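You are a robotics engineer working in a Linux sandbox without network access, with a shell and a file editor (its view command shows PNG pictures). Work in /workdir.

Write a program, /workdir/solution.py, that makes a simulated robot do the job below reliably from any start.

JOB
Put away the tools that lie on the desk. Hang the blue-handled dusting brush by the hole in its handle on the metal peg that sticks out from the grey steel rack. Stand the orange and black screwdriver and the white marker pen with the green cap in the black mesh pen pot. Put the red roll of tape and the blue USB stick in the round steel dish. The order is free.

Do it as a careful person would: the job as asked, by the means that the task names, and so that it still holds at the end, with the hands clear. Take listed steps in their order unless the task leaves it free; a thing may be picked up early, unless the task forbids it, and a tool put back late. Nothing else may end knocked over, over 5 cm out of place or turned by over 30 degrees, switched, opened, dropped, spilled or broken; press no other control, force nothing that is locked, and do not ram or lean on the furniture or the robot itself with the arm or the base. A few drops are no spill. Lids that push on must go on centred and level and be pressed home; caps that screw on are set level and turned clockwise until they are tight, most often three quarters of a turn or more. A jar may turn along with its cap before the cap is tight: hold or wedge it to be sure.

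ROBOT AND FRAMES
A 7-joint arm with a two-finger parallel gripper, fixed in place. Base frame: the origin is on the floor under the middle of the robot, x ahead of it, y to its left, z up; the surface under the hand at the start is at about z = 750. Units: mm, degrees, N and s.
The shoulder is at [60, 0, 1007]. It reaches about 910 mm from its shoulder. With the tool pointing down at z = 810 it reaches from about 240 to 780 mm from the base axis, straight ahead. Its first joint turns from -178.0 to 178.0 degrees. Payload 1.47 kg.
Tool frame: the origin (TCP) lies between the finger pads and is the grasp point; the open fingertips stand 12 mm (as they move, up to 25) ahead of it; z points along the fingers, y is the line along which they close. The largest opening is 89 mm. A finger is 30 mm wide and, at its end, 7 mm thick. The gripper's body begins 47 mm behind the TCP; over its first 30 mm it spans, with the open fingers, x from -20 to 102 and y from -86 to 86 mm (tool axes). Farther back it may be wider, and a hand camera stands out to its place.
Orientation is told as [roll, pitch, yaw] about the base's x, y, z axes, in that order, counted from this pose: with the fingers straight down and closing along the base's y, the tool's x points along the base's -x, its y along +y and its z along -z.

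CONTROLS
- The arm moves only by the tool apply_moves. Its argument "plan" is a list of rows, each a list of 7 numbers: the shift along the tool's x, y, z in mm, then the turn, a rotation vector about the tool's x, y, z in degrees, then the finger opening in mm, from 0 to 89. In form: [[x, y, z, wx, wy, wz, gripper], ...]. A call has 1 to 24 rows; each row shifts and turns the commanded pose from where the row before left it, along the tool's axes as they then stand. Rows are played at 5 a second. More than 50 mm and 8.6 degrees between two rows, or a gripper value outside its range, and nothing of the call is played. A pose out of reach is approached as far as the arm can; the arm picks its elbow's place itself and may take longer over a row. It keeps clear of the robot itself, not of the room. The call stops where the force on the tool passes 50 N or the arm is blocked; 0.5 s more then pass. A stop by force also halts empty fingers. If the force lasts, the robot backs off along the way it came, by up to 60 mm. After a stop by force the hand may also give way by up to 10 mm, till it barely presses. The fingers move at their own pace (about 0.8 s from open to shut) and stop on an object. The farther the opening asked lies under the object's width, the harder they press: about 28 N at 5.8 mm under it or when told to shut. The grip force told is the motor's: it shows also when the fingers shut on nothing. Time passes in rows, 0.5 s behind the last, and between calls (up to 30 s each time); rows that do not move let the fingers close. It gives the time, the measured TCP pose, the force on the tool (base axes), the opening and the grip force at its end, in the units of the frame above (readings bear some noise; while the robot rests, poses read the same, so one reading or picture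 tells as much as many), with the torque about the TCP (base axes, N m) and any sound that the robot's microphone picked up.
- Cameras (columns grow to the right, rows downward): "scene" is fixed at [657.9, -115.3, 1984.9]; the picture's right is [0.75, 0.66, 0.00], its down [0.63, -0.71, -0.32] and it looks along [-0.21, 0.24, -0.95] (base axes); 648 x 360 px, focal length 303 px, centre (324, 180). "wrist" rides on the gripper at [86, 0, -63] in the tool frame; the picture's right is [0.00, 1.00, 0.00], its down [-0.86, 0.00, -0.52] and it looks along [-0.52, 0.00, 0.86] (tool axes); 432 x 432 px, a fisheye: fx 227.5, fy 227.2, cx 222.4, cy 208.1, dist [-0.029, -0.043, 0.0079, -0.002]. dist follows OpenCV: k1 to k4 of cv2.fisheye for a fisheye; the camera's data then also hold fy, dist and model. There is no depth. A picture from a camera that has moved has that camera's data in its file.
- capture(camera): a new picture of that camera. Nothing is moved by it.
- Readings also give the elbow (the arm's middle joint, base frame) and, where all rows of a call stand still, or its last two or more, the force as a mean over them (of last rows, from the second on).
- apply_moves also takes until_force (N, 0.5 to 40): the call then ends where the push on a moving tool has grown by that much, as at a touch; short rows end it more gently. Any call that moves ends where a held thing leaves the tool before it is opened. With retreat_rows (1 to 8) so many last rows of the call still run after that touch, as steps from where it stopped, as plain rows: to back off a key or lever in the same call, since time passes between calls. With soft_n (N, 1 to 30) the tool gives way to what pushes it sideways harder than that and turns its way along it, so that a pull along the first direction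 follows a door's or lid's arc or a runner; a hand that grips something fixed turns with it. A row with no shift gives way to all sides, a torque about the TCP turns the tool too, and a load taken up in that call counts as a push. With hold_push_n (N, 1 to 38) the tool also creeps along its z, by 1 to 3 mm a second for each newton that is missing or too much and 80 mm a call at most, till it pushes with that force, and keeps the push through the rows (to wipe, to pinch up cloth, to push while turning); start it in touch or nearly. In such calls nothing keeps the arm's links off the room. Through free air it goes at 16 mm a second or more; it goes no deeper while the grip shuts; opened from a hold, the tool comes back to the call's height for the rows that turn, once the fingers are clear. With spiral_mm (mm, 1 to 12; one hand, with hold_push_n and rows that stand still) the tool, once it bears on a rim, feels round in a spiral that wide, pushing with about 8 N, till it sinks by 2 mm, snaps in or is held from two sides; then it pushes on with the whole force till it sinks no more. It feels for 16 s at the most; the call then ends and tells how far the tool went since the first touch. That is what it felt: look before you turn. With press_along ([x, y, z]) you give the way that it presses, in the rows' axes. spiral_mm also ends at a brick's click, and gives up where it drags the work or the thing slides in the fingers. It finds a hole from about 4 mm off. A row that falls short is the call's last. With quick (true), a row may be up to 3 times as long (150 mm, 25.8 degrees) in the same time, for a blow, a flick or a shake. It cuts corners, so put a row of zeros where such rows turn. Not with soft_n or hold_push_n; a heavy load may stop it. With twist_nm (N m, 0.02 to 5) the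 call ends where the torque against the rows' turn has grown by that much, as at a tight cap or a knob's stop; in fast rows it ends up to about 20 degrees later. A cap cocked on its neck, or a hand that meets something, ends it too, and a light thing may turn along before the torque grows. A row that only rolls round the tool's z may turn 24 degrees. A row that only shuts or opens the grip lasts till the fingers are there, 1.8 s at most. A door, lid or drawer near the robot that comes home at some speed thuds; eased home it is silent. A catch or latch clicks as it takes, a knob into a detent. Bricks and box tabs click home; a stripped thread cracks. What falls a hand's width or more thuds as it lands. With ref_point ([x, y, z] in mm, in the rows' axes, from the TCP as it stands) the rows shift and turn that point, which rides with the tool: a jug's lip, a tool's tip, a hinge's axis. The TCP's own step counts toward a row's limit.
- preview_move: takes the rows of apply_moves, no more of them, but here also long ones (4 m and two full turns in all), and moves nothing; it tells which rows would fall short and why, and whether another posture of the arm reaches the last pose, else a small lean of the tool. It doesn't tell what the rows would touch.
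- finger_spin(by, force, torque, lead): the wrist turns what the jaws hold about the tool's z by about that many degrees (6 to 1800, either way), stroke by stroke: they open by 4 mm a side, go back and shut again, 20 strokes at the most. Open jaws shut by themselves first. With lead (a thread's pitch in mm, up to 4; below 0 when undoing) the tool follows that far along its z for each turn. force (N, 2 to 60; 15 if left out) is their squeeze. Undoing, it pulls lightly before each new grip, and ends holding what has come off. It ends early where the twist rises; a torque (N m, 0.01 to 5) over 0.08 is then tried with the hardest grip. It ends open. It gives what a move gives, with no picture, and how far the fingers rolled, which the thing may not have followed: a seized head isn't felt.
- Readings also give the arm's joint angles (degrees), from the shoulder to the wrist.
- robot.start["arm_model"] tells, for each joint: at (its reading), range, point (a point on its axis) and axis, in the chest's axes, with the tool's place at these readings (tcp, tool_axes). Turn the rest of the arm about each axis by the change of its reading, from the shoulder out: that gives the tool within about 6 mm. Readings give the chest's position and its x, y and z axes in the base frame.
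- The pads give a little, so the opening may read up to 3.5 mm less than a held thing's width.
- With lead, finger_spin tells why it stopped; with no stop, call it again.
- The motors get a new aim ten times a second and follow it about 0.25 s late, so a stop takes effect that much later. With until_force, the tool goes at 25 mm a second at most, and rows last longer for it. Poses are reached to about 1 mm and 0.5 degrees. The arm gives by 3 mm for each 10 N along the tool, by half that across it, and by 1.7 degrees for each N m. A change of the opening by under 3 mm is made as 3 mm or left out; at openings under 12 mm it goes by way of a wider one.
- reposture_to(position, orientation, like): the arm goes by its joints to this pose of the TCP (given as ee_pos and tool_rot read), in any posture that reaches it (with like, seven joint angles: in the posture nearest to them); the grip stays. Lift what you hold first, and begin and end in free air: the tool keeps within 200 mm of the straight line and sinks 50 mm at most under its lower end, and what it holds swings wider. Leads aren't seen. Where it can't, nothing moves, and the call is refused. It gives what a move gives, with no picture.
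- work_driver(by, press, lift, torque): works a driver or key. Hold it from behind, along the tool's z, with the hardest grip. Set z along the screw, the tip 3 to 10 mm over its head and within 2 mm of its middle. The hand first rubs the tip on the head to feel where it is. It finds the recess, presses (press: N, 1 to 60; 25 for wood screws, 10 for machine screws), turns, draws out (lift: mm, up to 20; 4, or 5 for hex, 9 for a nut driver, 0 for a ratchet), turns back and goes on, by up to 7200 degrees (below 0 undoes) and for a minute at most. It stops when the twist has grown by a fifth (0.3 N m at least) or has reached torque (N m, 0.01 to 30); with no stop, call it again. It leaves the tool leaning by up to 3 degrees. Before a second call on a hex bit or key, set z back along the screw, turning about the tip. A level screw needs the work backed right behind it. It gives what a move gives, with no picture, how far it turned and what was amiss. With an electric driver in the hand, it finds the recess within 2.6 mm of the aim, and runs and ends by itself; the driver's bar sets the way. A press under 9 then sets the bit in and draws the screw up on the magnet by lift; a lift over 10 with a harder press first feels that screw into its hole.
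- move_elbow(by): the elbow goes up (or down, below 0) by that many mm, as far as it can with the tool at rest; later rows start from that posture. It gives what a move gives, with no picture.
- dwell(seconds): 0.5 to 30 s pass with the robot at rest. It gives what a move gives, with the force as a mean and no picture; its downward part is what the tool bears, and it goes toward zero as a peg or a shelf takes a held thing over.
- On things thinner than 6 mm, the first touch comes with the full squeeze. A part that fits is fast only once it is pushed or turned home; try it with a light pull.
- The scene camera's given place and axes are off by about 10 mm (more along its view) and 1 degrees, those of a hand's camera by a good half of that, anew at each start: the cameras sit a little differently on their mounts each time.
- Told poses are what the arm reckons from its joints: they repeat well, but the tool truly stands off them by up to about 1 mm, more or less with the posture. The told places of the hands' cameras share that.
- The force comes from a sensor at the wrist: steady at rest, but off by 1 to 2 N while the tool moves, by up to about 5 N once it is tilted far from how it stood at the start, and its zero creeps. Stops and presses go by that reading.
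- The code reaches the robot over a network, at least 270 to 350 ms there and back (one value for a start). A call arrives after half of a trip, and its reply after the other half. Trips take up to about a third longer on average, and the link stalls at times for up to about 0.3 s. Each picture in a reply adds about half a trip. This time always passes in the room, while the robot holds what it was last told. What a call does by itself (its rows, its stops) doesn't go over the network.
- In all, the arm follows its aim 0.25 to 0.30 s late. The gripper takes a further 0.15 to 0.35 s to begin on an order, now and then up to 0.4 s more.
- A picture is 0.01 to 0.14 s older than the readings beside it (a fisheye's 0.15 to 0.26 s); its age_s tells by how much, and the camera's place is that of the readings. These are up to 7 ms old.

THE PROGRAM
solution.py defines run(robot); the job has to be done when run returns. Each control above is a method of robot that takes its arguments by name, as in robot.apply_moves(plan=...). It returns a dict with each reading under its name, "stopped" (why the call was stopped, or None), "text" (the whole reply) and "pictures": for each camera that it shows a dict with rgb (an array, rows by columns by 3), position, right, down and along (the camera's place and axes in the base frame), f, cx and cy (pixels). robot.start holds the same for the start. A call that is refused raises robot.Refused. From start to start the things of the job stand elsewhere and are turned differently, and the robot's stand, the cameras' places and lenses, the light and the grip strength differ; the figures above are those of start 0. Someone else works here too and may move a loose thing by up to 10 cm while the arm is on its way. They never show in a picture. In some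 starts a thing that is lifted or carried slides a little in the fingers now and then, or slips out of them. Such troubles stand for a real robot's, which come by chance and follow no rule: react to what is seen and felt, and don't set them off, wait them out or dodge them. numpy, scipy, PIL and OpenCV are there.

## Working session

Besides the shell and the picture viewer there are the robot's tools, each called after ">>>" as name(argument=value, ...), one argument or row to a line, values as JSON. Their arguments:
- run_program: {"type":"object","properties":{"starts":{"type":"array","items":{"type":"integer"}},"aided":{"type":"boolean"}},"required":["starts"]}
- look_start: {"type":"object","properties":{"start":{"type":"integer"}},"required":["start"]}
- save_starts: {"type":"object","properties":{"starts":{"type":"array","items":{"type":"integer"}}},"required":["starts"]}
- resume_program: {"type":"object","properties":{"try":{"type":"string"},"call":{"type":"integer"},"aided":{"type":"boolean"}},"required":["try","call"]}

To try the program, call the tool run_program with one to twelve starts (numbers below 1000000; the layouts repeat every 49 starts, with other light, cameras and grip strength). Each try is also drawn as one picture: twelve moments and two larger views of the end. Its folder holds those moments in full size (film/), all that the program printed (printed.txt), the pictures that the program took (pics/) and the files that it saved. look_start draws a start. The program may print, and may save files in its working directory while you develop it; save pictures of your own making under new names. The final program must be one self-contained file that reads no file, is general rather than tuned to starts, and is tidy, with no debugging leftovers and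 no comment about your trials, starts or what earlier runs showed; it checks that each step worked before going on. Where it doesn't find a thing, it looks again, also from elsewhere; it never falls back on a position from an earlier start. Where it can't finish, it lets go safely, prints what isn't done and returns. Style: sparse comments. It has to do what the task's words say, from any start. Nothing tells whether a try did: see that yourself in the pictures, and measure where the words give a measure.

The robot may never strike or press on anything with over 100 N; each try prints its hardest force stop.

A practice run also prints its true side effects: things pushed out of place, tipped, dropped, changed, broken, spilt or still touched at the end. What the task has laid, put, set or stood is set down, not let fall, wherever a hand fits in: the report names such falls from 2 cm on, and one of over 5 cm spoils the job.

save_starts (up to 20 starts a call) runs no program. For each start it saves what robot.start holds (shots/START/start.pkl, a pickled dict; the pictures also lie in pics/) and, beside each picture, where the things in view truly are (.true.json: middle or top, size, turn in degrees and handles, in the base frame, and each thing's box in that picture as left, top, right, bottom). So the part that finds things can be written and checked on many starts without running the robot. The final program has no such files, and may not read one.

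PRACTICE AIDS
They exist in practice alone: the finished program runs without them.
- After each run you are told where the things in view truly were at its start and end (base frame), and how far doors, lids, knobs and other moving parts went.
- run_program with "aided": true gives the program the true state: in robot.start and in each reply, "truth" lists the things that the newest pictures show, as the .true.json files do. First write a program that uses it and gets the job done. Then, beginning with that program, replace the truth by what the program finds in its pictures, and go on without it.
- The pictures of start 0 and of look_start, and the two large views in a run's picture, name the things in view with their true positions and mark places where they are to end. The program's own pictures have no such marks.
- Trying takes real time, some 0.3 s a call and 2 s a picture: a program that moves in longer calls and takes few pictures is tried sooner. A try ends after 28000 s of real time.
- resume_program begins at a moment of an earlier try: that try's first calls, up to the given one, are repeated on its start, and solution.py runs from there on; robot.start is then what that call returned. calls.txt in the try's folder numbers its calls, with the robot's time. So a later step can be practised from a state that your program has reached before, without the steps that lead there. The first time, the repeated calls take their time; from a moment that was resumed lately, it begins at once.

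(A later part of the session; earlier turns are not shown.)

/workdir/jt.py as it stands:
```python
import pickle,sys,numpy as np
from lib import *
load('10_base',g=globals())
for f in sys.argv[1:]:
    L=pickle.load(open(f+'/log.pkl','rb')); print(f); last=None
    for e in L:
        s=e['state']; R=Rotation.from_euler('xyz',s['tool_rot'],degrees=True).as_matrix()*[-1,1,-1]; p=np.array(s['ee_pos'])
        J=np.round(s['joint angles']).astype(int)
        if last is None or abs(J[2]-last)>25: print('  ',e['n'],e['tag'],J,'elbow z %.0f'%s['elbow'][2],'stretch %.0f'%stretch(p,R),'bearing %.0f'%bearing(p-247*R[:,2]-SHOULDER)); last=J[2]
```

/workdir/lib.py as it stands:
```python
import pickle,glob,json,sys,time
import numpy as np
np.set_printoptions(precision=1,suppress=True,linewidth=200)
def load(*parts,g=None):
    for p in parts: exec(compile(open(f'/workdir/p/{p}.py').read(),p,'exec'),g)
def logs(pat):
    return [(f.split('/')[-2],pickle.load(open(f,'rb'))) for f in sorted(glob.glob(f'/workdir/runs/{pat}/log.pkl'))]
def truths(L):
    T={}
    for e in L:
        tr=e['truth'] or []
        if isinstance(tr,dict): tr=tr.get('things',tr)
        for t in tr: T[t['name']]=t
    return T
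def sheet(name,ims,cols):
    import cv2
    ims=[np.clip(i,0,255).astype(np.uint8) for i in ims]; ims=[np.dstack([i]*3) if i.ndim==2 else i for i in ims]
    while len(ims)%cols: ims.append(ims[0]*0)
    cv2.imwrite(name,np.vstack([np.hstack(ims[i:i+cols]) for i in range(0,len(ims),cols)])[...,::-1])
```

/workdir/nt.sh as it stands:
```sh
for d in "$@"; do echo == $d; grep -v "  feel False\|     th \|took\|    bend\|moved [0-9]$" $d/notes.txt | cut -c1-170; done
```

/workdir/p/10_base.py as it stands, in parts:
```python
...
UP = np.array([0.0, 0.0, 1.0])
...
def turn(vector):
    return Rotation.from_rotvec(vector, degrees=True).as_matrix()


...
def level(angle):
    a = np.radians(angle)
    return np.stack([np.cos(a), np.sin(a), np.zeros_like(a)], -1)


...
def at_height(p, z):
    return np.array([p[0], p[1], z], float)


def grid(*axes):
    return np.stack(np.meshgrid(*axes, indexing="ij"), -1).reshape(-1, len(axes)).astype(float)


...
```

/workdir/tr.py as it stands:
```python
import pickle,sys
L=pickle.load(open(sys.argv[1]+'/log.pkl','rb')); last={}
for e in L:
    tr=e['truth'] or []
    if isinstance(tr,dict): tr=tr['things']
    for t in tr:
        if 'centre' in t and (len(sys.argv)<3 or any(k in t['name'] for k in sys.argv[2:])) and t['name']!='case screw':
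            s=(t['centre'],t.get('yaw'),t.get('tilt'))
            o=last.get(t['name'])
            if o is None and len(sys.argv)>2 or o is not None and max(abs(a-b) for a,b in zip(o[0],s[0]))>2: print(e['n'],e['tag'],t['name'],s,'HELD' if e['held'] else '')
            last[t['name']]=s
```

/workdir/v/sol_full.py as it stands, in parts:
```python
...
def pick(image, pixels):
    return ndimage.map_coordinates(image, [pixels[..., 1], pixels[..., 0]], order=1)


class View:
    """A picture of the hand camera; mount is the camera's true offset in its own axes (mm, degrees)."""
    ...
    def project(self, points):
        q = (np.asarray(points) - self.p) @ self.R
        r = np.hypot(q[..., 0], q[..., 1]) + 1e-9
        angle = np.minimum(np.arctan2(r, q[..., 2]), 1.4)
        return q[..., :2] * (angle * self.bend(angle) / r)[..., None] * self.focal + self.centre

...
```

>>> run_program(
  starts=[19,5,1],
  aided=true,
)

```text
start 19: the program ran to its end; ended at 633 s after 405 calls; force stops 0; side effects: none; picture: runs/028_start19/film.png
truly, at the start (base frame, mm): dusting brush middle [396.0, 284.0, 758.0], turned -147.0 degrees; rack peg top [368.0, 481.0, 1124.0], turned -45.0 degrees; cross screwdriver middle [689.0, -150.0, 765.0], turned 132.0 degrees; pen pot middle [544.0, 35.0, 799.0], turned -122.0 degrees; marker pen middle [615.0, 184.0, 759.0], turned 149.0 degrees; insulating tape middle [827.0, -82.0, 759.0], turned 52.0 degrees; steel parts dish middle [569.0, 407.0, 771.0], turned -45.0 degrees; usb stick middle [494.0, 207.0, 754.0], turned 57.0 degrees
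truly, at the end (base frame, mm): dusting brush middle [349.0, 463.0, 1020.0], turned -136.0 degrees; rack peg top [368.0, 481.0, 1124.0], turned -45.0 degrees; cross screwdriver middle [570.0, 37.0, 851.0], turned -145.0 degrees; pen pot middle [544.0, 35.0, 799.0], turned -122.0 degrees; marker pen middle [550.0, 46.0, 818.0], turned 49.0 degrees; insulating tape middle [554.0, 383.0, 773.0], turned 105.0 degrees; steel parts dish middle [569.0, 407.0, 771.0], turned -45.0 degrees; usb stick middle [562.0, 442.0, 768.0], turned 15.0 degrees; paper ball middle [584.0, 531.0, 768.0]; patch lead middle [702.0, 291.0, 753.0]; left patch plug middle [748.0, 338.0, 757.0], turned -45.0 degrees; microfibre cloth middle [803.0, 440.0, 751.0], its own corners [[695.0, 436.0, 751.0], [804.0, 336.0, 751.0], [906.0, 442.0, 751.0], [798.0, 542.0, 751.0]], 100% lying open; desk lamp middle [718.0, 577.0, 978.0], turned -25.0 degrees; right patch plug middle [819.0, 268.0, 757.0], turned -45.0 degrees; desk lamp switch middle [791.0, 623.0, 772.0], slid to -0.0 (shut 0.0, open 2.0); hard drive middle [832.0, 147.0, 760.0], turned -43.0 degrees
truly, parts that move: desk lamp switch slides from 0 (shut) to 2 (open) mm: -0 at the start, -0 to -0 on the way, -0 at the end; cable test button slides from 0 (shut) to 2 (open) mm: -0 at the start, -0 to -0 on the way, -0 at the end; cable tester power switch slides from 0 (shut) to 12 (open) mm: 0 at the start, 0 to 0 on the way, 0 at the end; dock clone button slides from 0 (shut) to 2 (open) mm: -0 at the start, -0 to -0 on the way, -0 at the end; label print button slides from 0 (shut) to 2 (open) mm: -0 at the start, -0 to -0 on the way, -0 at the end; dock test button slides from 0 (shut) to 2 (open) mm: -0 at the start, -0 to -0 on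 the way, -0 at the end
Trouble: the arm fell short
Trouble: the arm fell short
Trouble: stopped in row 18: the held thing left the tool; the commanded pose is now the measured one
Trouble: there is no way to take the screwdriver
Trouble: there is no way to take the screwdriver

start 5: the program ran to its end; ended at 429 s after 229 calls; force stops 0; side effects: none; picture: runs/028_start5/film.png
truly, at the start (base frame, mm): dusting brush middle [405.0, 229.0, 758.0], turned -60.0 degrees; rack peg top [368.0, 481.0, 1124.0], turned -45.0 degrees; cross screwdriver middle [661.0, -67.0, 765.0], turned -103.0 degrees; pen pot middle [604.0, 143.0, 799.0], turned -125.0 degrees; marker pen middle [799.0, -106.0, 759.0], turned -139.0 degrees; insulating tape middle [721.0, 85.0, 759.0], turned -45.0 degrees; steel parts dish middle [569.0, 407.0, 771.0], turned -45.0 degrees; usb stick middle [542.0, 234.0, 754.0], turned -32.0 degrees
truly, at the end (base frame, mm): dusting brush middle [349.0, 463.0, 1020.0], turned -132.0 degrees; rack peg top [368.0, 481.0, 1124.0], turned -45.0 degrees; cross screwdriver middle [608.0, 127.0, 845.0], turned 76.0 degrees; pen pot middle [604.0, 143.0, 799.0], turned -125.0 degrees; marker pen middle [605.0, 152.0, 817.0], turned 76.0 degrees; insulating tape middle [552.0, 387.0, 773.0], turned -15.0 degrees; steel parts dish middle [569.0, 407.0, 771.0], turned -45.0 degrees; usb stick middle [572.0, 441.0, 768.0], turned 151.0 degrees; paper ball middle [584.0, 531.0, 768.0]; patch lead middle [702.0, 291.0, 753.0]; left patch plug middle [748.0, 338.0, 757.0], turned -45.0 degrees; microfibre cloth middle [803.0, 440.0, 751.0], its own corners [[695.0, 436.0, 751.0], [804.0, 336.0, 751.0], [906.0, 442.0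, 751.0], [798.0, 542.0, 751.0]], 100% lying open; desk lamp middle [725.0, 572.0, 978.0], turned -22.0 degrees; right patch plug middle [819.0, 268.0, 757.0], turned -45.0 degrees; desk lamp switch middle [795.0, 621.0, 772.0], slid to -0.0 (shut 0.0, open 2.0); hard drive middle [832.0, 147.0, 760.0], turned -43.0 degrees
truly, parts that move: desk lamp switch slides from 0 (shut) to 2 (open) mm: -0 at the start, -0 to -0 on the way, -0 at the end; cable tester power switch slides from 0 (shut) to 12 (open) mm: 0 at the start, 0 to 0 on the way, 0 at the end; cable test button slides from 0 (shut) to 2 (open) mm: -0 at the start, -0 to -0 on the way, -0 at the end; dock clone button slides from 0 (shut) to 2 (open) mm: -0 at the start, -0 to -0 on the way, -0 at the end; dock test button slides from 0 (shut) to 2 (open) mm: -0 at the start, -0 to -0 on the way, -0 at the end; label print button slides from 0 (shut) to 2 (open) mm: -0 at the start, -0 to -0 on the way, -0 at the end; dock erase button slides from 0 (shut) to 2 (open) mm: -0 at the start, -0 to -0 on the way, -0 at the end

start 1: the program ran to its end; ended at 601 s after 308 calls; force stops 0; side effects: none; picture: runs/028_start1/film.png
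truly, at the start (base frame, mm): dusting brush middle [392.0, 111.0, 758.0], turned -66.0 degrees; rack peg top [332.0, 446.0, 1124.0], turned -45.0 degrees; cross screwdriver middle [576.0, -43.0, 765.0], turned -81.0 degrees; pen pot middle [624.0, 123.0, 799.0], turned -161.0 degrees; marker pen middle [715.0, -179.0, 759.0], turned -29.0 degrees; insulating tape middle [777.0, -102.0, 759.0], turned -88.0 degrees; steel parts dish middle [534.0, 371.0, 771.0], turned -45.0 degrees; usb stick middle [483.0, 236.0, 754.0], turned 90.0 degrees
truly, at the end (base frame, mm): dusting brush middle [305.0, 419.0, 1021.0], turned -138.0 degrees; rack peg top [332.0, 446.0, 1124.0], turned -45.0 degrees; cross screwdriver middle [610.0, 153.0, 853.0], turned -93.0 degrees; pen pot middle [624.0, 124.0, 799.0], turned -161.0 degrees; marker pen middle [628.0, 128.0, 816.0], turned -105.0 degrees; insulating tape middle [516.0, 349.0, 773.0], turned -40.0 degrees; steel parts dish middle [534.0, 371.0, 771.0], turned -45.0 degrees; usb stick middle [554.0, 401.0, 768.0], turned 134.0 degrees; paper ball middle [548.0, 496.0, 768.0]; patch lead middle [667.0, 256.0, 753.0]; left patch plug middle [713.0, 303.0, 757.0], turned -45.0 degrees; microfibre cloth middle [768.0, 404.0, 751.0], its own corners [[660.0, 400.0, 751.0], [769.0, 301.0, 751.0], [871.0, 407.0, 751.0], [762.0, 506.0, 751.0]], 100% lying open; desk lamp middle [711.0, 530.0, 978.0], turned -15.0 degrees; right patch plug middle [783.0, 232.0, 757.0], turned -45.0 degrees; desk lamp switch middle [775.0, 587.0, 772.0], slid to -0.0 (shut 0.0, open 2.0); hard drive middle [797.0, 111.0, 760.0], turned -43.0 degrees
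truly, parts that move: desk lamp switch slides from 0 (shut) to 2 (open) mm: -0 at the start, -0 to -0 on the way, -0 at the end; dock clone button slides from 0 (shut) to 2 (open) mm: -0 at the start, -0 to -0 on the way, -0 at the end; label print button slides from 0 (shut) to 2 (open) mm: -0 at the start, -0 to -0 on the way, -0 at the end; dock test button slides from 0 (shut) to 2 (open) mm: -0 at the start, -0 to -0 on the way, -0 at the end; cable tester power switch slides from 0 (shut) to 12 (open) mm: 0 at the start, 0 to 0 on the way, 0 at the end; cable test button slides from 0 (shut) to 2 (open) mm: -0 at the start, -0 to -0 on the way, -0 at the end
Trouble: the USB stick is not between the fingers
Trouble: stopped in row 18: the arm was blocked; the commanded pose is now the measured one
Trouble: stopped in row 4: the held thing left the tool; the commanded pose is now the measured one
```

```bash
cd /workdir && sed -i 's/moved \[0-9\]\$"/moved [0-9]$\\|  feel\\|in hand\\|specks *$"/' nt.sh && ./nt.sh runs/028_start19 runs/028_start1; python3 jt.py runs/028_start5
```

```text
== runs/028_start19
[14] mount [ 3.2 -6.1  0.2 -0.2 -0.  -0.5] tape 0.81 [-1.8  2.1] 0; USB stick 0.59 [-4.3  0.7] 1; brush 0.76 [-1.9 -0.4] 0; marker 0.80 [-3.5 -0.2] 0; screwdriver 0.51 [-
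[17] inspect dish left ['tape', 'USB stick', 'brush', 'marker', 'screwdriver'] specks [[-9.0, -29.0], [26.0, 0.0]] 
[18] grasp tape 0 lean [  0. -28.] yaw 0 open 82 bite 7.5 stretch 587 twist 6
[35] let go at [552.8 383.3 798.9] lean 28 J [ 24.  32.  14. 114.  24.  10. -48.]
[40] inspect dish left ['USB stick', 'brush', 'marker', 'screwdriver'] specks [[-27.0, -6.0], [-13.0, -30.0], [-13.0, -2.0], [8.0, 14.0], [28.0, 3.0]] 
[41] grasp USB stick -5 lean [  0. -12.] yaw 0 open 38 bite 2.5 stretch 354 twist 33
[58] let go at [553.8 441.6 796.3] lean 12 J [ 51.  42. -10.  90.   2.  39.  28.]
[63] inspect dish left ['brush', 'marker', 'screwdriver'] specks [[-31.0, 14.0], [-24.0, -5.0], [-7.0, -25.0], [4.0, 13.0], [4.0, 33.0], [29.0, 3.0]] 
[72] peg [-1.5 -1.3 -0.9]
[73] grasp brush -40.5 lean [ 0. -0.] yaw 180 open 48 bite 6.5 stretch 403 twist -7
[91]   end score 9.9
[91] peg [-0.4  0.2 -1.6]
[91]   hole [63.   0.1 10.6] swing 0.2
[95]   hole [62.9  0.2 10.2] swing 0.4
[113]   hole [63.   0.1 10.2] swing 0.5
[149] let go at [ 336.4  450.8 1062.7] lean 72 J [  39.  -16.   18.  135. -134.   14.  144.]
[155]   hangs True
[161] grasp marker 54 lean [ 0. 26.] yaw 0 open 38 bite 7.0 stretch 415 twist 126
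[169] !! FAILED in take the arm fell short [567.3 212.6 869.4] [  58.   46.  -40.   78. -174.  -50. -176.]
[171] let go at [567.2 212.6 869.3] lean 26 J [  58.   46.  -40.   78. -174.  -50. -176.]
[172] !! FAILED in survey the arm fell short [566.4 214.3 889.1] [  58.   45.  -41.   76. -174.  -53. -176.]
[173] grasp marker 54 lean [ 0. 36.] yaw 180 open 38 bite 7.0 stretch 405 twist -53
[184]    stopped: stopped in row 18: the held thing left the tool; the commanded pose is now the measured one
[184] !! FAILED in take stopped in row 18: the held thing left the tool; the commanded pose is now the measured one [562.4 214.7 793.4] [  82.   79.  -84.   94. -116.  -5
[186] let go at [562.4 214.7 793.4] lean 36 J [  82.   79.  -84.   94. -116.  -50.  -33.]
[250] !! FAILED in choose_grasp there is no way to take the screwdriver [ 447.9  254.8 1005.4] [  93.    9.  -67.  105. -165.  -46.  166.]
[313] !! FAILED in choose_grasp there is no way to take the screwdriver [ 447.1  254.  1005.7] [ 101.   14.  -81.  105. -155.  -48.  158.]
[330] grasp marker 54 lean [ 0. -0.] yaw 0 open 38 bite 7.0 stretch 489 twist 2
[348]   pen swing 0
[348]   follow pen pot 0.53 [-1.5 -0.6] 0 moved None
[351] let go at [543.1  35.2 873.9] lean 74 J [ 123.  -45. -150.  135.  -81.  -53.    1.]
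[361] inspect pen pot left ['screwdriver'] specks  {'marker': [20.0, 20.0, 126.0]}
[364] !! unwound [  7. -16.   2. 101.   0.  74.  -0.]
[365] grasp screwdriver -58 lean [ 0. 12.] yaw 180 open 51 bite 13.5 stretch 576 twist -32
[382]   pen swing 0
[382]   follow pen pot 0.50 [-1.7 -0.6] 0 moved None
[385] let go at [564.5  34.4 910.6] lean 82 J [  43.   24.  -64.  143.  119.   90. -148.]
[393] inspect pen pot left [] specks  {'marker': [18.0, 23.0, 126.0], 'screwdriver': [55.0, 20.0, 185.0]}
[399] inspect pen pot left [] specks  {'marker': [16.0, 24.0, 126.0], 'screwdriver': [55.0, 20.0, 185.0]}
[402]   hangs True
[405] inspect dish left [] specks [[-26.0, -7.0], [-14.0, -31.0], [3.0, 13.0], [28.0, 2.0]] 
cpu 50
== runs/028_start1
[12] mount [-2.   1.8  2.3 -0.2  0.1  0.3] tape 0.74 [-0.2  0.1] 0; USB stick 0.51 [-1.  -2.5] 0; brush 0.61 [-1.  -0.1] 0; marker 0.72 [-0.4  1.4] -1; screwdriver 0.63 [
[15] inspect dish left ['tape', 'USB stick', 'brush', 'marker', 'screwdriver'] specks [[-10.0, -27.0], [-9.0, 19.0], [25.0, 1.0]] 
[16] grasp tape 0 lean [  0. -12.] yaw 0 open 82 bite 7.5 stretch 599 twist 8
[33] let go at [516.5 348.7 789. ] lean 12 J [ 28.  28.   9. 116.  -6.  25.  -4.]
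[38] inspect dish left ['USB stick', 'brush', 'marker', 'screwdriver'] specks [[-25.0, -4.0], [-19.0, -28.0], [-6.0, 20.0], [27.0, -14.0], [28.0, 1.0]] 
[39] grasp USB stick -5 lean [  0. -12.] yaw 0 open 38 bite 2.5 stretch 382 twist 62
[48] !! FAILED in take the USB stick is not between the fingers [483.6 225.6 780.2] [  2.  19.  23. 131.   7.  26. -73.]
[50] let go at [483.6 225.6 780.2] lean 12 J [  2.  19.  23. 131.   7.  26. -73.]
[61] grasp USB stick -5 lean [  0. -12.] yaw 0 open 38 bite 2.5 stretch 404 twist 66
[75]    stopped: stopped in row 18: the arm was blocked; the commanded pose is now the measured one
[75] !! FAILED in lay_in_dish stopped in row 18: the arm was blocked; the commanded pose is now the measured one [561.3 391.4 845.1] [ 17.  43.  24.  80.  -6.  61. -95.]
[82] let go at [441.3 255.2 781.9] lean 12 J [  3.  18.  27. 131.   7.  33. -97.]
[104] peg [ 0.5 -0.5  1. ]
[105] grasp brush -40.5 lean [ 0. -0.] yaw 180 open 48 bite 6.5 stretch 272 twist 89
[116]    stopped: stopped in row 4: the held thing left the tool; the commanded pose is now the measured one
[116] !! FAILED in sight_peg stopped in row 4: the held thing left the tool; the commanded pose is now the measured one [364.2 155.2 912. ] [  4. -25.  22. 149.  13.  52.
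[118] let go at [364.1 155.3 912. ] lean 3 J [  4. -25.  22. 149.  13.  52. -93.]
[131] grasp brush -40.5 lean [ 0. -0.] yaw 180 open 48 bite 6.5 stretch 268 twist 91
[148]   end score 8.0
[148] peg [ 1.3 -0.3 -0.6]
[148]   hole [62.5  0.5 11.7] swing 0.1
[152]   hole [62.3  0.4 11.4] swing 0.3
[169]   hole [62.4  0.3 11.2] swing 0.5
[205] let go at [ 298.2  412.3 1063.4] lean 73 J [  4. -38.  58. 162.   1. -30.  32.]
[211]   hangs True
[212] grasp marker -54 lean [  0. -36.] yaw 0 open 38 bite 7.0 stretch 424 twist -16
[229]   pen swing 0
[232] let go at [625.1 128.7 883.8] lean 32 J [  4.  20.   1. 110.  43.  47.  80.]
[240] inspect pen pot left ['USB stick', 'screwdriver'] specks  {'marker': [8.0, 33.0, 123.0]}
[241] grasp screwdriver -58 lean [ 0. -0.] yaw 0 open 51 bite 13.5 stretch 432 twist -84
[258]   pen swing 0
[258]   follow pen pot 0.51 [-0.6 -0.6] 0 moved None
[261] let go at [610.1 134.7 916.2] lean 76 J [ -1.  26.  -9. 115.  88.  79.  40.]
[269] inspect pen pot left ['USB stick'] specks  {'marker': [14.0, 32.0, 123.0], 'screwdriver': [-11.0, 71.0, 178.0]}
[270] grasp USB stick -5 lean [  0. -12.] yaw 0 open 38 bite 2.5 stretch 382 twist 86
[284]    stopped: stopped in row 18: the arm was blocked (hand on something outside); the commanded pose is now the measured one
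[288] let go at [560.6 394.6 793.6] lean 12 J [  27.   46.   11.   81.    4.   56. -102.]
[293] inspect dish left [] specks [[-25.0, -4.0], [-16.0, -30.0], [-5.0, 22.0], [29.0, 2.0]] 
[301] inspect pen pot left [] specks  {'marker': [14.0, 32.0, 123.0], 'screwdriver': [-11.0, 71.0, 178.0]}
[305]   hangs True
[308] inspect dish left [] specks [[-27.0, -5.0], [-19.0, -28.0], [-14.0, -3.0], [-5.0, 22.0], [28.0, -14.0], [28.0, 2.0]] 
cpu 57
runs/028_start5
   0 start [-39 -23   6  82   2 121 147] elbow z 1298 stretch 567 bearing -29
   44 hover_over [  -6   22   35  110  -16   53 -110] elbow z 1263 stretch 470 bearing 26
   78 hover_over [-28  -4  67 137   6  46 -85] elbow z 1301 stretch 357 bearing 39
   89 sight_peg [ 60 -32   8 139 -24  31  40] elbow z 1284 stretch 343 bearing 76
```

```bash
cd /workdir && python3 tr.py runs/028_start1 lamp | head; sed -n 70,84p runs/028_start1/calls.txt; grep -n "^\[7[0-9]\]\|^\[28[0-9]\]" runs/028_start1/notes.txt | cut -c1-200; ls runs/028_start1/film; cat > t39.py <<'E'
from lib import *
import cv2
L=pickle.load(open(sys.argv[1]+'/log.pkl','rb'))
ims=[]
for e in L:
    if e['n'] in map(int,sys.argv[2:]): ims.append(e['pic']['rgb'])
sheet('v/a.png',ims,min(4,len(ims)))
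E
python3 - <<'E'
import pickle
L=pickle.load(open('/workdir/runs/028_start1/log.pkl','rb'))
print([(e['n'],e['tag']) for e in L])
for e in L[:3]:
    print([t for t in e['truth'] if t['name']=='desk lamp'])
E
```

```text
15 check_on desk lamp ([682.0, 542.0, 978.0], -25.0, 0) 
15 check_on desk lamp switch ([755.0, 587.0, 772.0], None, None) 
225 check_on desk lamp ([693.0, 538.0, 978.0], -21.0, 0) HELD
293 check_on desk lamp ([711.0, 530.0, 978.0], -15.0, 0) 
308 check_on desk lamp switch ([775.0, 587.0, 772.0], None, None) 
70 147.1 s apply_moves
71 150.7 s apply_moves
72 152.0 s dwell
73 152.3 s capture
74 154.8 s preview_move
75 159.1 s apply_moves
76 160.3 s apply_moves
77 161.7 s preview_move
78 164.3 s apply_moves
79 165.5 s move_elbow
80 169.0 s apply_moves
81 170.2 s apply_moves
82 171.6 s apply_moves
83 173.7 s apply_moves
84 179.3 s apply_moves
22:[70] took USB stick w 18.1
23:[73]    in hand [ 2.4  0.2 -0.1] tilt 15 vs 15 w 18.1
24:[73]   follow dish 0.51 [-1.7 -0.8] 0 moved 3
25:[75]    stopped: stopped in row 18: the arm was blocked; the commanded pose is now the measured one
26:[75] !! FAILED in lay_in_dish stopped in row 18: the arm was blocked; the commanded pose is now the measured one [561.3 391.4 845.1] [ 17.  43.  24.  80.  -6.  61. -95.]
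123:[282]    in hand [ 3.1 -0.4  0.6] tilt 15 vs 15 w 18.1
124:[282]   follow dish 0.52 [-1.4 -1. ] 0 moved 3
125:[284]    stopped: stopped in row 18: the arm was blocked (hand on something outside); the commanded pose is now the measured one
126:[287]   feel True z 793.6 F [-0.  -0.3  0.1]
127:[288] let go at [560.6 394.6 793.6] lean 12 J [  27.   46.   11.   81.    4.   56. -102.]
00_0s.png
01_34s.png
02_61s.png
03_90s.png
04_114s.png
05_155s.png
06_205s.png
07_254s.png
08_316s.png
09_394s.png
10_494s.png
11_601s.png
[(0, 'start'), (6, 'survey'), (9, 'survey'), (12, 'survey'), (15, 'check_on'), (19, 'hover_over'), (28, 'check_on'), (38, 'check_on'), (43, 'hover_over'), (54, 'survey'), (57, 'survey'), (60, 'survey'), (64, 'hover_over'), (73, 'check_on'), (88, 'survey'), (91, 'survey'), (94, 'survey'), (98, 'locate_peg'), (101, 'locate_peg'), (104, 'locate_peg'), (109, 'hover_over'), (122, 'survey'), (126, 'survey'), (130, 'survey'), (134, 'hover_over'), (145, 'sight_peg'), (148, 'sight_peg'), (152, 'line_up'), (169, 'is_threaded'), (211, 'inspect_peg'), (216, 'hover_over'), (225, 'check_on'), (229, 'aim_at_pot'), (237, 'check_on'), (240, 'check_on'), (244, 'hover_over'), (253, 'check_on'), (258, 'aim_at_pot'), (266, 'check_on'), (269, 'check_on'), (273, 'hover_over'), (282, 'check_on'), (293, 'check_on'), (297, 'check_on'), (301, 'check_on'), (305, 'inspect_peg'), (308, 'check_on')]
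[]
[]
[]
```

View /workdir/runs/028_start1/film.png

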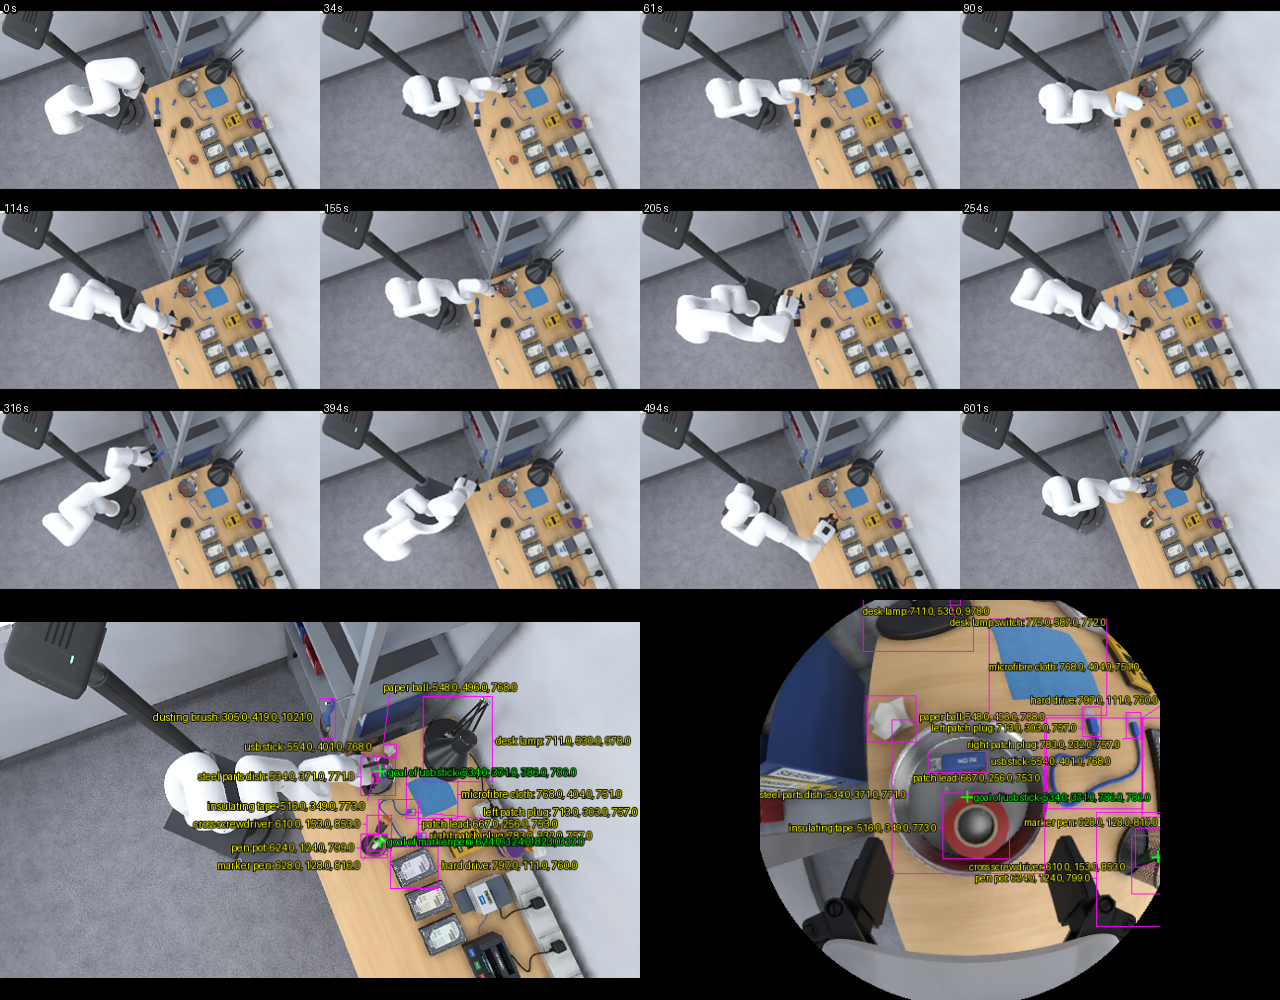

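```bash
cd /workdir && cat > t40.py <<'E'
from lib import *
load('10_base','20_view','25_find','26_desk','27_peg','28_check','30_arm','40_plan',g=globals())
seen=set()
for s in range(40):
    T={}
    for f in glob.glob(f'shots/{s}/pics/*.true.json'):
        for t in json.load(open(f))['things']: T[t['name']]=t
    pg=T['rack peg']; H=pg['yaw']+90; axes=np.array([level(H-90),level(H),UP]); o=at_height(np.array(pg['top'])+79*level(pg['yaw'])-254*level(H),0)
    if 'desk lamp' in T:
        t=T['desk lamp']; k=(tuple(((t['centre']-o)@axes.T/3).round()*3),t['yaw']-pg['yaw'],tuple(t['size']))
        if k not in seen: print(s,k); seen.add(k)
# shade in pictures of a run without contact
L=pickle.load(open('runs/027_start19/log.pkl','rb')); T=truths(L)
pg=T['rack peg']; H=pg['yaw']+90; axes=np.array([level(H-90),level(H),UP]); o=at_height(np.array(pg['top'])+79*level(pg['yaw'])-254*level(H),0)
ims=[]
V=[]
for e in L:
    if e['mount'] is None: continue
    v=View(e['pic'],e['state']['grip_width'],e['mount']); c=o+[150,480,1090]@axes
    px=v.project(c)
    if np.linalg.norm(px-v.centre)<185 and px[1]<330 and all(np.linalg.norm(v.p-w.p)>40 for w in V):
        V.append(v); print(len(V)-1,e['n'],e['tag'],(v.p-o)@axes.T,px)
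        ims.append(v.rgb)
pickle.dump(([ (v.p,v.R,v.focal,v.centre,v.dist) for v in V],o,axes),open('v/lamp.pkl','wb'))
sheet('v/a.png',ims[:8],4)
E
python3 t40.py; python3 - <<'E'
import pickle
s=pickle.load(open('/workdir/shots/1/start.pkl','rb')); print(s['arm_model'])
E
```

```text
0 67 locate_peg [ 114.2   45.4 1334.2] [385.4 139.1]
{'at': [62.48, -22.53, -18.4, 77.28, -8.37, 123.93, -139.35], 'range': [[-175.0, 175.0], [-116.0, 118.0], [-175.0, 175.0], [-3.0, 181.0], [-175.0, 175.0], [-95.0, 178.0], [-175.0, 175.0]], 'point': [[60.0, 0.0, 0.0], [60.0, 0.0, 0.0], [8.1, -99.6, 270.6], [44.1, -66.4, 289.7], [234.5, 82.4, 544.5], [234.5, 82.4, 544.5], [292.0, 132.0, 447.5]], 'axis': [[0.0, 0.0, 1.0], [-0.8869, 0.462, 0.0], [-0.1771, -0.3399, 0.9237], [-0.7068, 0.6969, 0.121], [0.629, 0.5411, 0.5581], [-0.6522, 0.758, 0.0002], [-0.0001, 0.0001, -1.0]], 'slides': [False, False, False, False, False, False, False], 'tcp': [292.0, 132.0, 297.7], 'tool_axes': [[-1.0, -0.001, 0.0001], [-0.001, 1.0, 0.0002], [-0.0001, 0.0001, -1.0]]}
```

View /workdir/v/a.png

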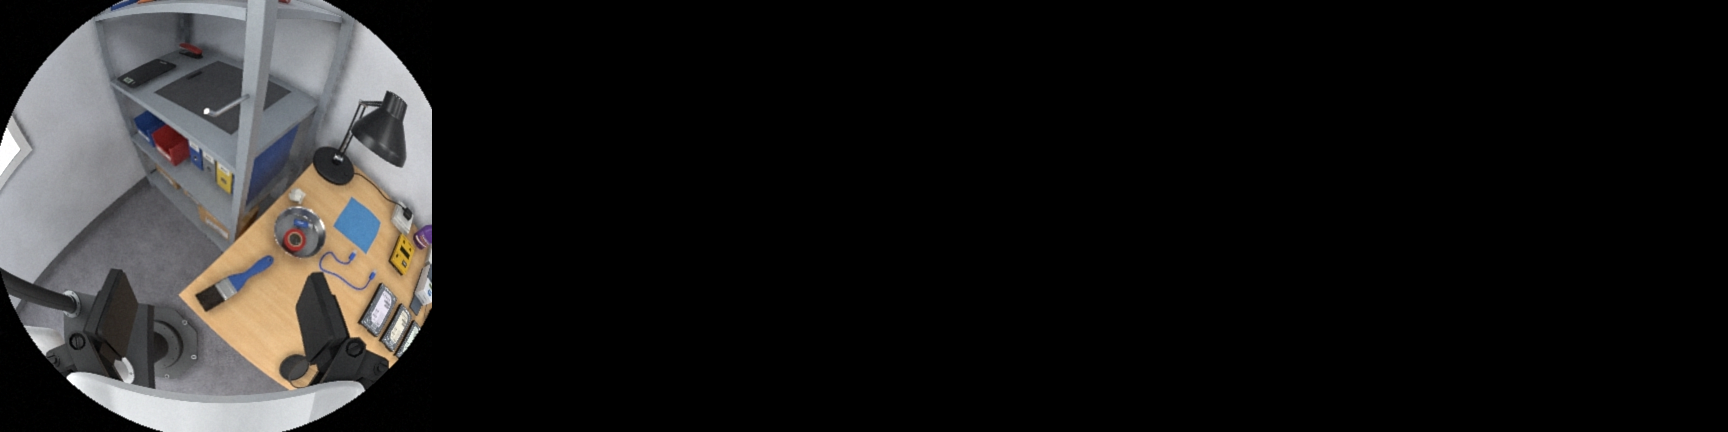

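```bash
cd /workdir && cat > t40.py <<'E'
from lib import *
load('10_base','20_view','25_find','26_desk','27_peg','28_check','30_arm','40_plan',g=globals())
G=grid(np.arange(60,340,5),np.arange(340,680,5),np.arange(960,1300,5)); yes=np.zeros(len(G)); n=np.zeros(len(G)); eyes=[]
for name,L in logs('02[4-7]_*'):
    T=truths(L)
    if 'rack peg' not in T: continue
    pg=T['rack peg']; H=pg['yaw']+90; axes=np.array([level(H-90),level(H),UP]); o=at_height(np.array(pg['top'])+79*level(pg['yaw'])-254*level(H),0)
    lam=[t for e in L for t in (e['truth'] or []) if t['name']=='desk lamp']
    print(name,[(((t['centre']-o)@axes.T).round().tolist(),t['yaw']-pg['yaw']) for t in lam[:1]+lam[-1:]],lam[0]['size'] if lam else '')
    for e in L:
        if e['mount'] is None: continue
        v=View(e['pic'],e['state']['grip_width'],e['mount']); c=o+[170,500,1090]@axes
        px=v.project(c); eye=(v.p-o)@axes.T
        if np.linalg.norm(px-v.centre)<230 and px[1]<300 and all(np.linalg.norm(eye-w)>25 for w in eyes):
            eyes.append(eye); P=v.project(o+G@axes); ok=(np.linalg.norm(P-v.centre,axis=1)<205)&(P[:,1]<330)&(P[:,0]<430)&(P[:,1]>1)
            light=v.rgb.mean(2); d=pick(light,P)<0.62*np.median(light[light>15])
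            yes+=ok&d; n+=ok
print(np.array(eyes).round())
K=G[(n>=4)&(yes>=0.85*n)]
for z in range(960,1300,20):
    k=K[K[:,2]==z]
    if len(k): print(z,len(k),'u',k[:,0].min(),k[:,0].max(),'v',k[:,1].min(),k[:,1].max(),'front at u',k[k[:,1]==k[:,1].min(),0].mean())
L=pickle.load(open('runs/028_start1/log.pkl','rb')); T=truths(L)
pg=T['rack peg']; H=pg['yaw']+90; axes=np.array([level(H-90),level(H),UP]); o=at_height(np.array(pg['top'])+79*level(pg['yaw'])-254*level(H),0)
m=pickle.load(open('shots/1/start.pkl','rb'))['arm_model']
def fk(J):
    Rr=np.eye(3); t=np.zeros(3); pts=[]
    for a,p,ax,j in zip(m['at'],m['point'],m['axis'],J):
        p=np.array(p); pts.append(Rr@p+t); Q=turn(np.array(ax)*(j-a)); t=Rr@(p-Q@p)+t; Rr=Rr@Q
    return (np.array(pts+[Rr@m['tcp']+t])+[0,0,1007]-o)@axes.T
print(fk([17,43,24,80,-6,61,-95])[3:]); print(fk([27,46,11,81,4,56,-102])[3:])
E
python3 t40.py
```

```text
024_start0 [([101.0, 569.0, 978.0], 20.0), ([101.0, 569.0, 978.0], 20.0)] [170.0, 374.0, 456.0]
025_start10 [([101.0, 569.0, 978.0], 20.0), ([101.0, 569.0, 978.0], 20.0)] [170.0, 374.0, 456.0]
025_start15 [([101.0, 570.0, 978.0], 20.0), ([104.0, 570.0, 978.0], 21.0)] [170.0, 374.0, 456.0]
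025_start2 [([101.0, 570.0, 978.0], 20.0), ([101.0, 570.0, 978.0], 20.0)] [170.0, 374.0, 456.0]
025_start23 [([101.0, 570.0, 978.0], 20.0), ([101.0, 570.0, 978.0], 20.0)] [170.0, 374.0, 456.0]
026_start1 [([101.0, 569.0, 978.0], 20.0), ([101.0, 569.0, 978.0], 20.0)] [170.0, 374.0, 456.0]
026_start3 [([101.0, 569.0, 978.0], 20.0), ([101.0, 569.0, 978.0], 20.0)] [170.0, 374.0, 456.0]
027_start19 [([101.0, 569.0, 978.0], 20.0), ([101.0, 569.0, 978.0], 20.0)] [170.0, 374.0, 456.0]
027_start30 [([101.0, 569.0, 978.0], 20.0), ([101.0, 569.0, 978.0], 20.0)] [170.0, 374.0, 456.0]
027_start4 [([101.0, 570.0, 978.0], 20.0), ([101.0, 570.0, 978.0], 20.0)] [170.0, 374.0, 456.0]
027_start5 [([101.0, 569.0, 978.0], 20.0), ([108.0, 571.0, 978.0], 23.0)] [170.0, 374.0, 456.0]
027_start6 [([101.0, 569.0, 978.0], 20.0), ([101.0, 569.0, 978.0], 20.0)] [170.0, 374.0, 456.0]
027_start8 [([100.0, 570.0, 978.0], 20.0), ([100.0, 570.0, 978.0], 20.0)] [170.0, 374.0, 456.0]
[[ 138.   65. 1256.]
 [ 117.   37. 1337.]
 [  68.   56. 1297.]
 [-111.  144. 1239.]
 [ -46.  142. 1238.]
 [  18.  -10. 1201.]
 [ 112.   56. 1255.]
 [  92.   27. 1335.]
 [  43.   48. 1295.]
 [  82.   49. 1201.]
 [ 343.   58. 1130.]
 [ 138.   20. 1342.]
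 [  87.   38. 1303.]
 [ 108.    5. 1333.]
 [  58.   25. 1293.]]
960 16 u 60.0 75.0 v 390.0 445.0 front at u 75.0
1020 1 u 110.0 110.0 v 665.0 665.0 front at u 110.0
1040 122 u 100.0 205.0 v 595.0 675.0 front at u 105.0
1060 345 u 90.0 210.0 v 500.0 675.0 front at u 100.0
1080 558 u 80.0 205.0 v 445.0 675.0 front at u 87.5
1100 703 u 85.0 200.0 v 410.0 675.0 front at u 101.66666666666667
1120 633 u 90.0 190.0 v 375.0 645.0 front at u 130.0
1140 464 u 95.0 175.0 v 345.0 580.0 front at u 135.0
1160 323 u 100.0 170.0 v 340.0 530.0 front at u 116.66666666666667
1180 203 u 100.0 165.0 v 340.0 475.0 front at u 127.72727272727273
1200 56 u 110.0 150.0 v 340.0 410.0 front at u 131.25
[[ 135.4  -36.3 1188.5]
 [ 164.2  298.4 1086.1]
 [ 164.2  298.4 1086.1]
 [ 154.6  374.8  990. ]
 [ 126.3  376.4  842.9]]
[[ 110.7  -16.1 1173.4]
 [ 149.1  303.7 1033.6]
 [ 149.1  303.7 1033.6]
 [ 145.8  377.2  934.8]
 [ 116.1  376.3  788. ]]
```

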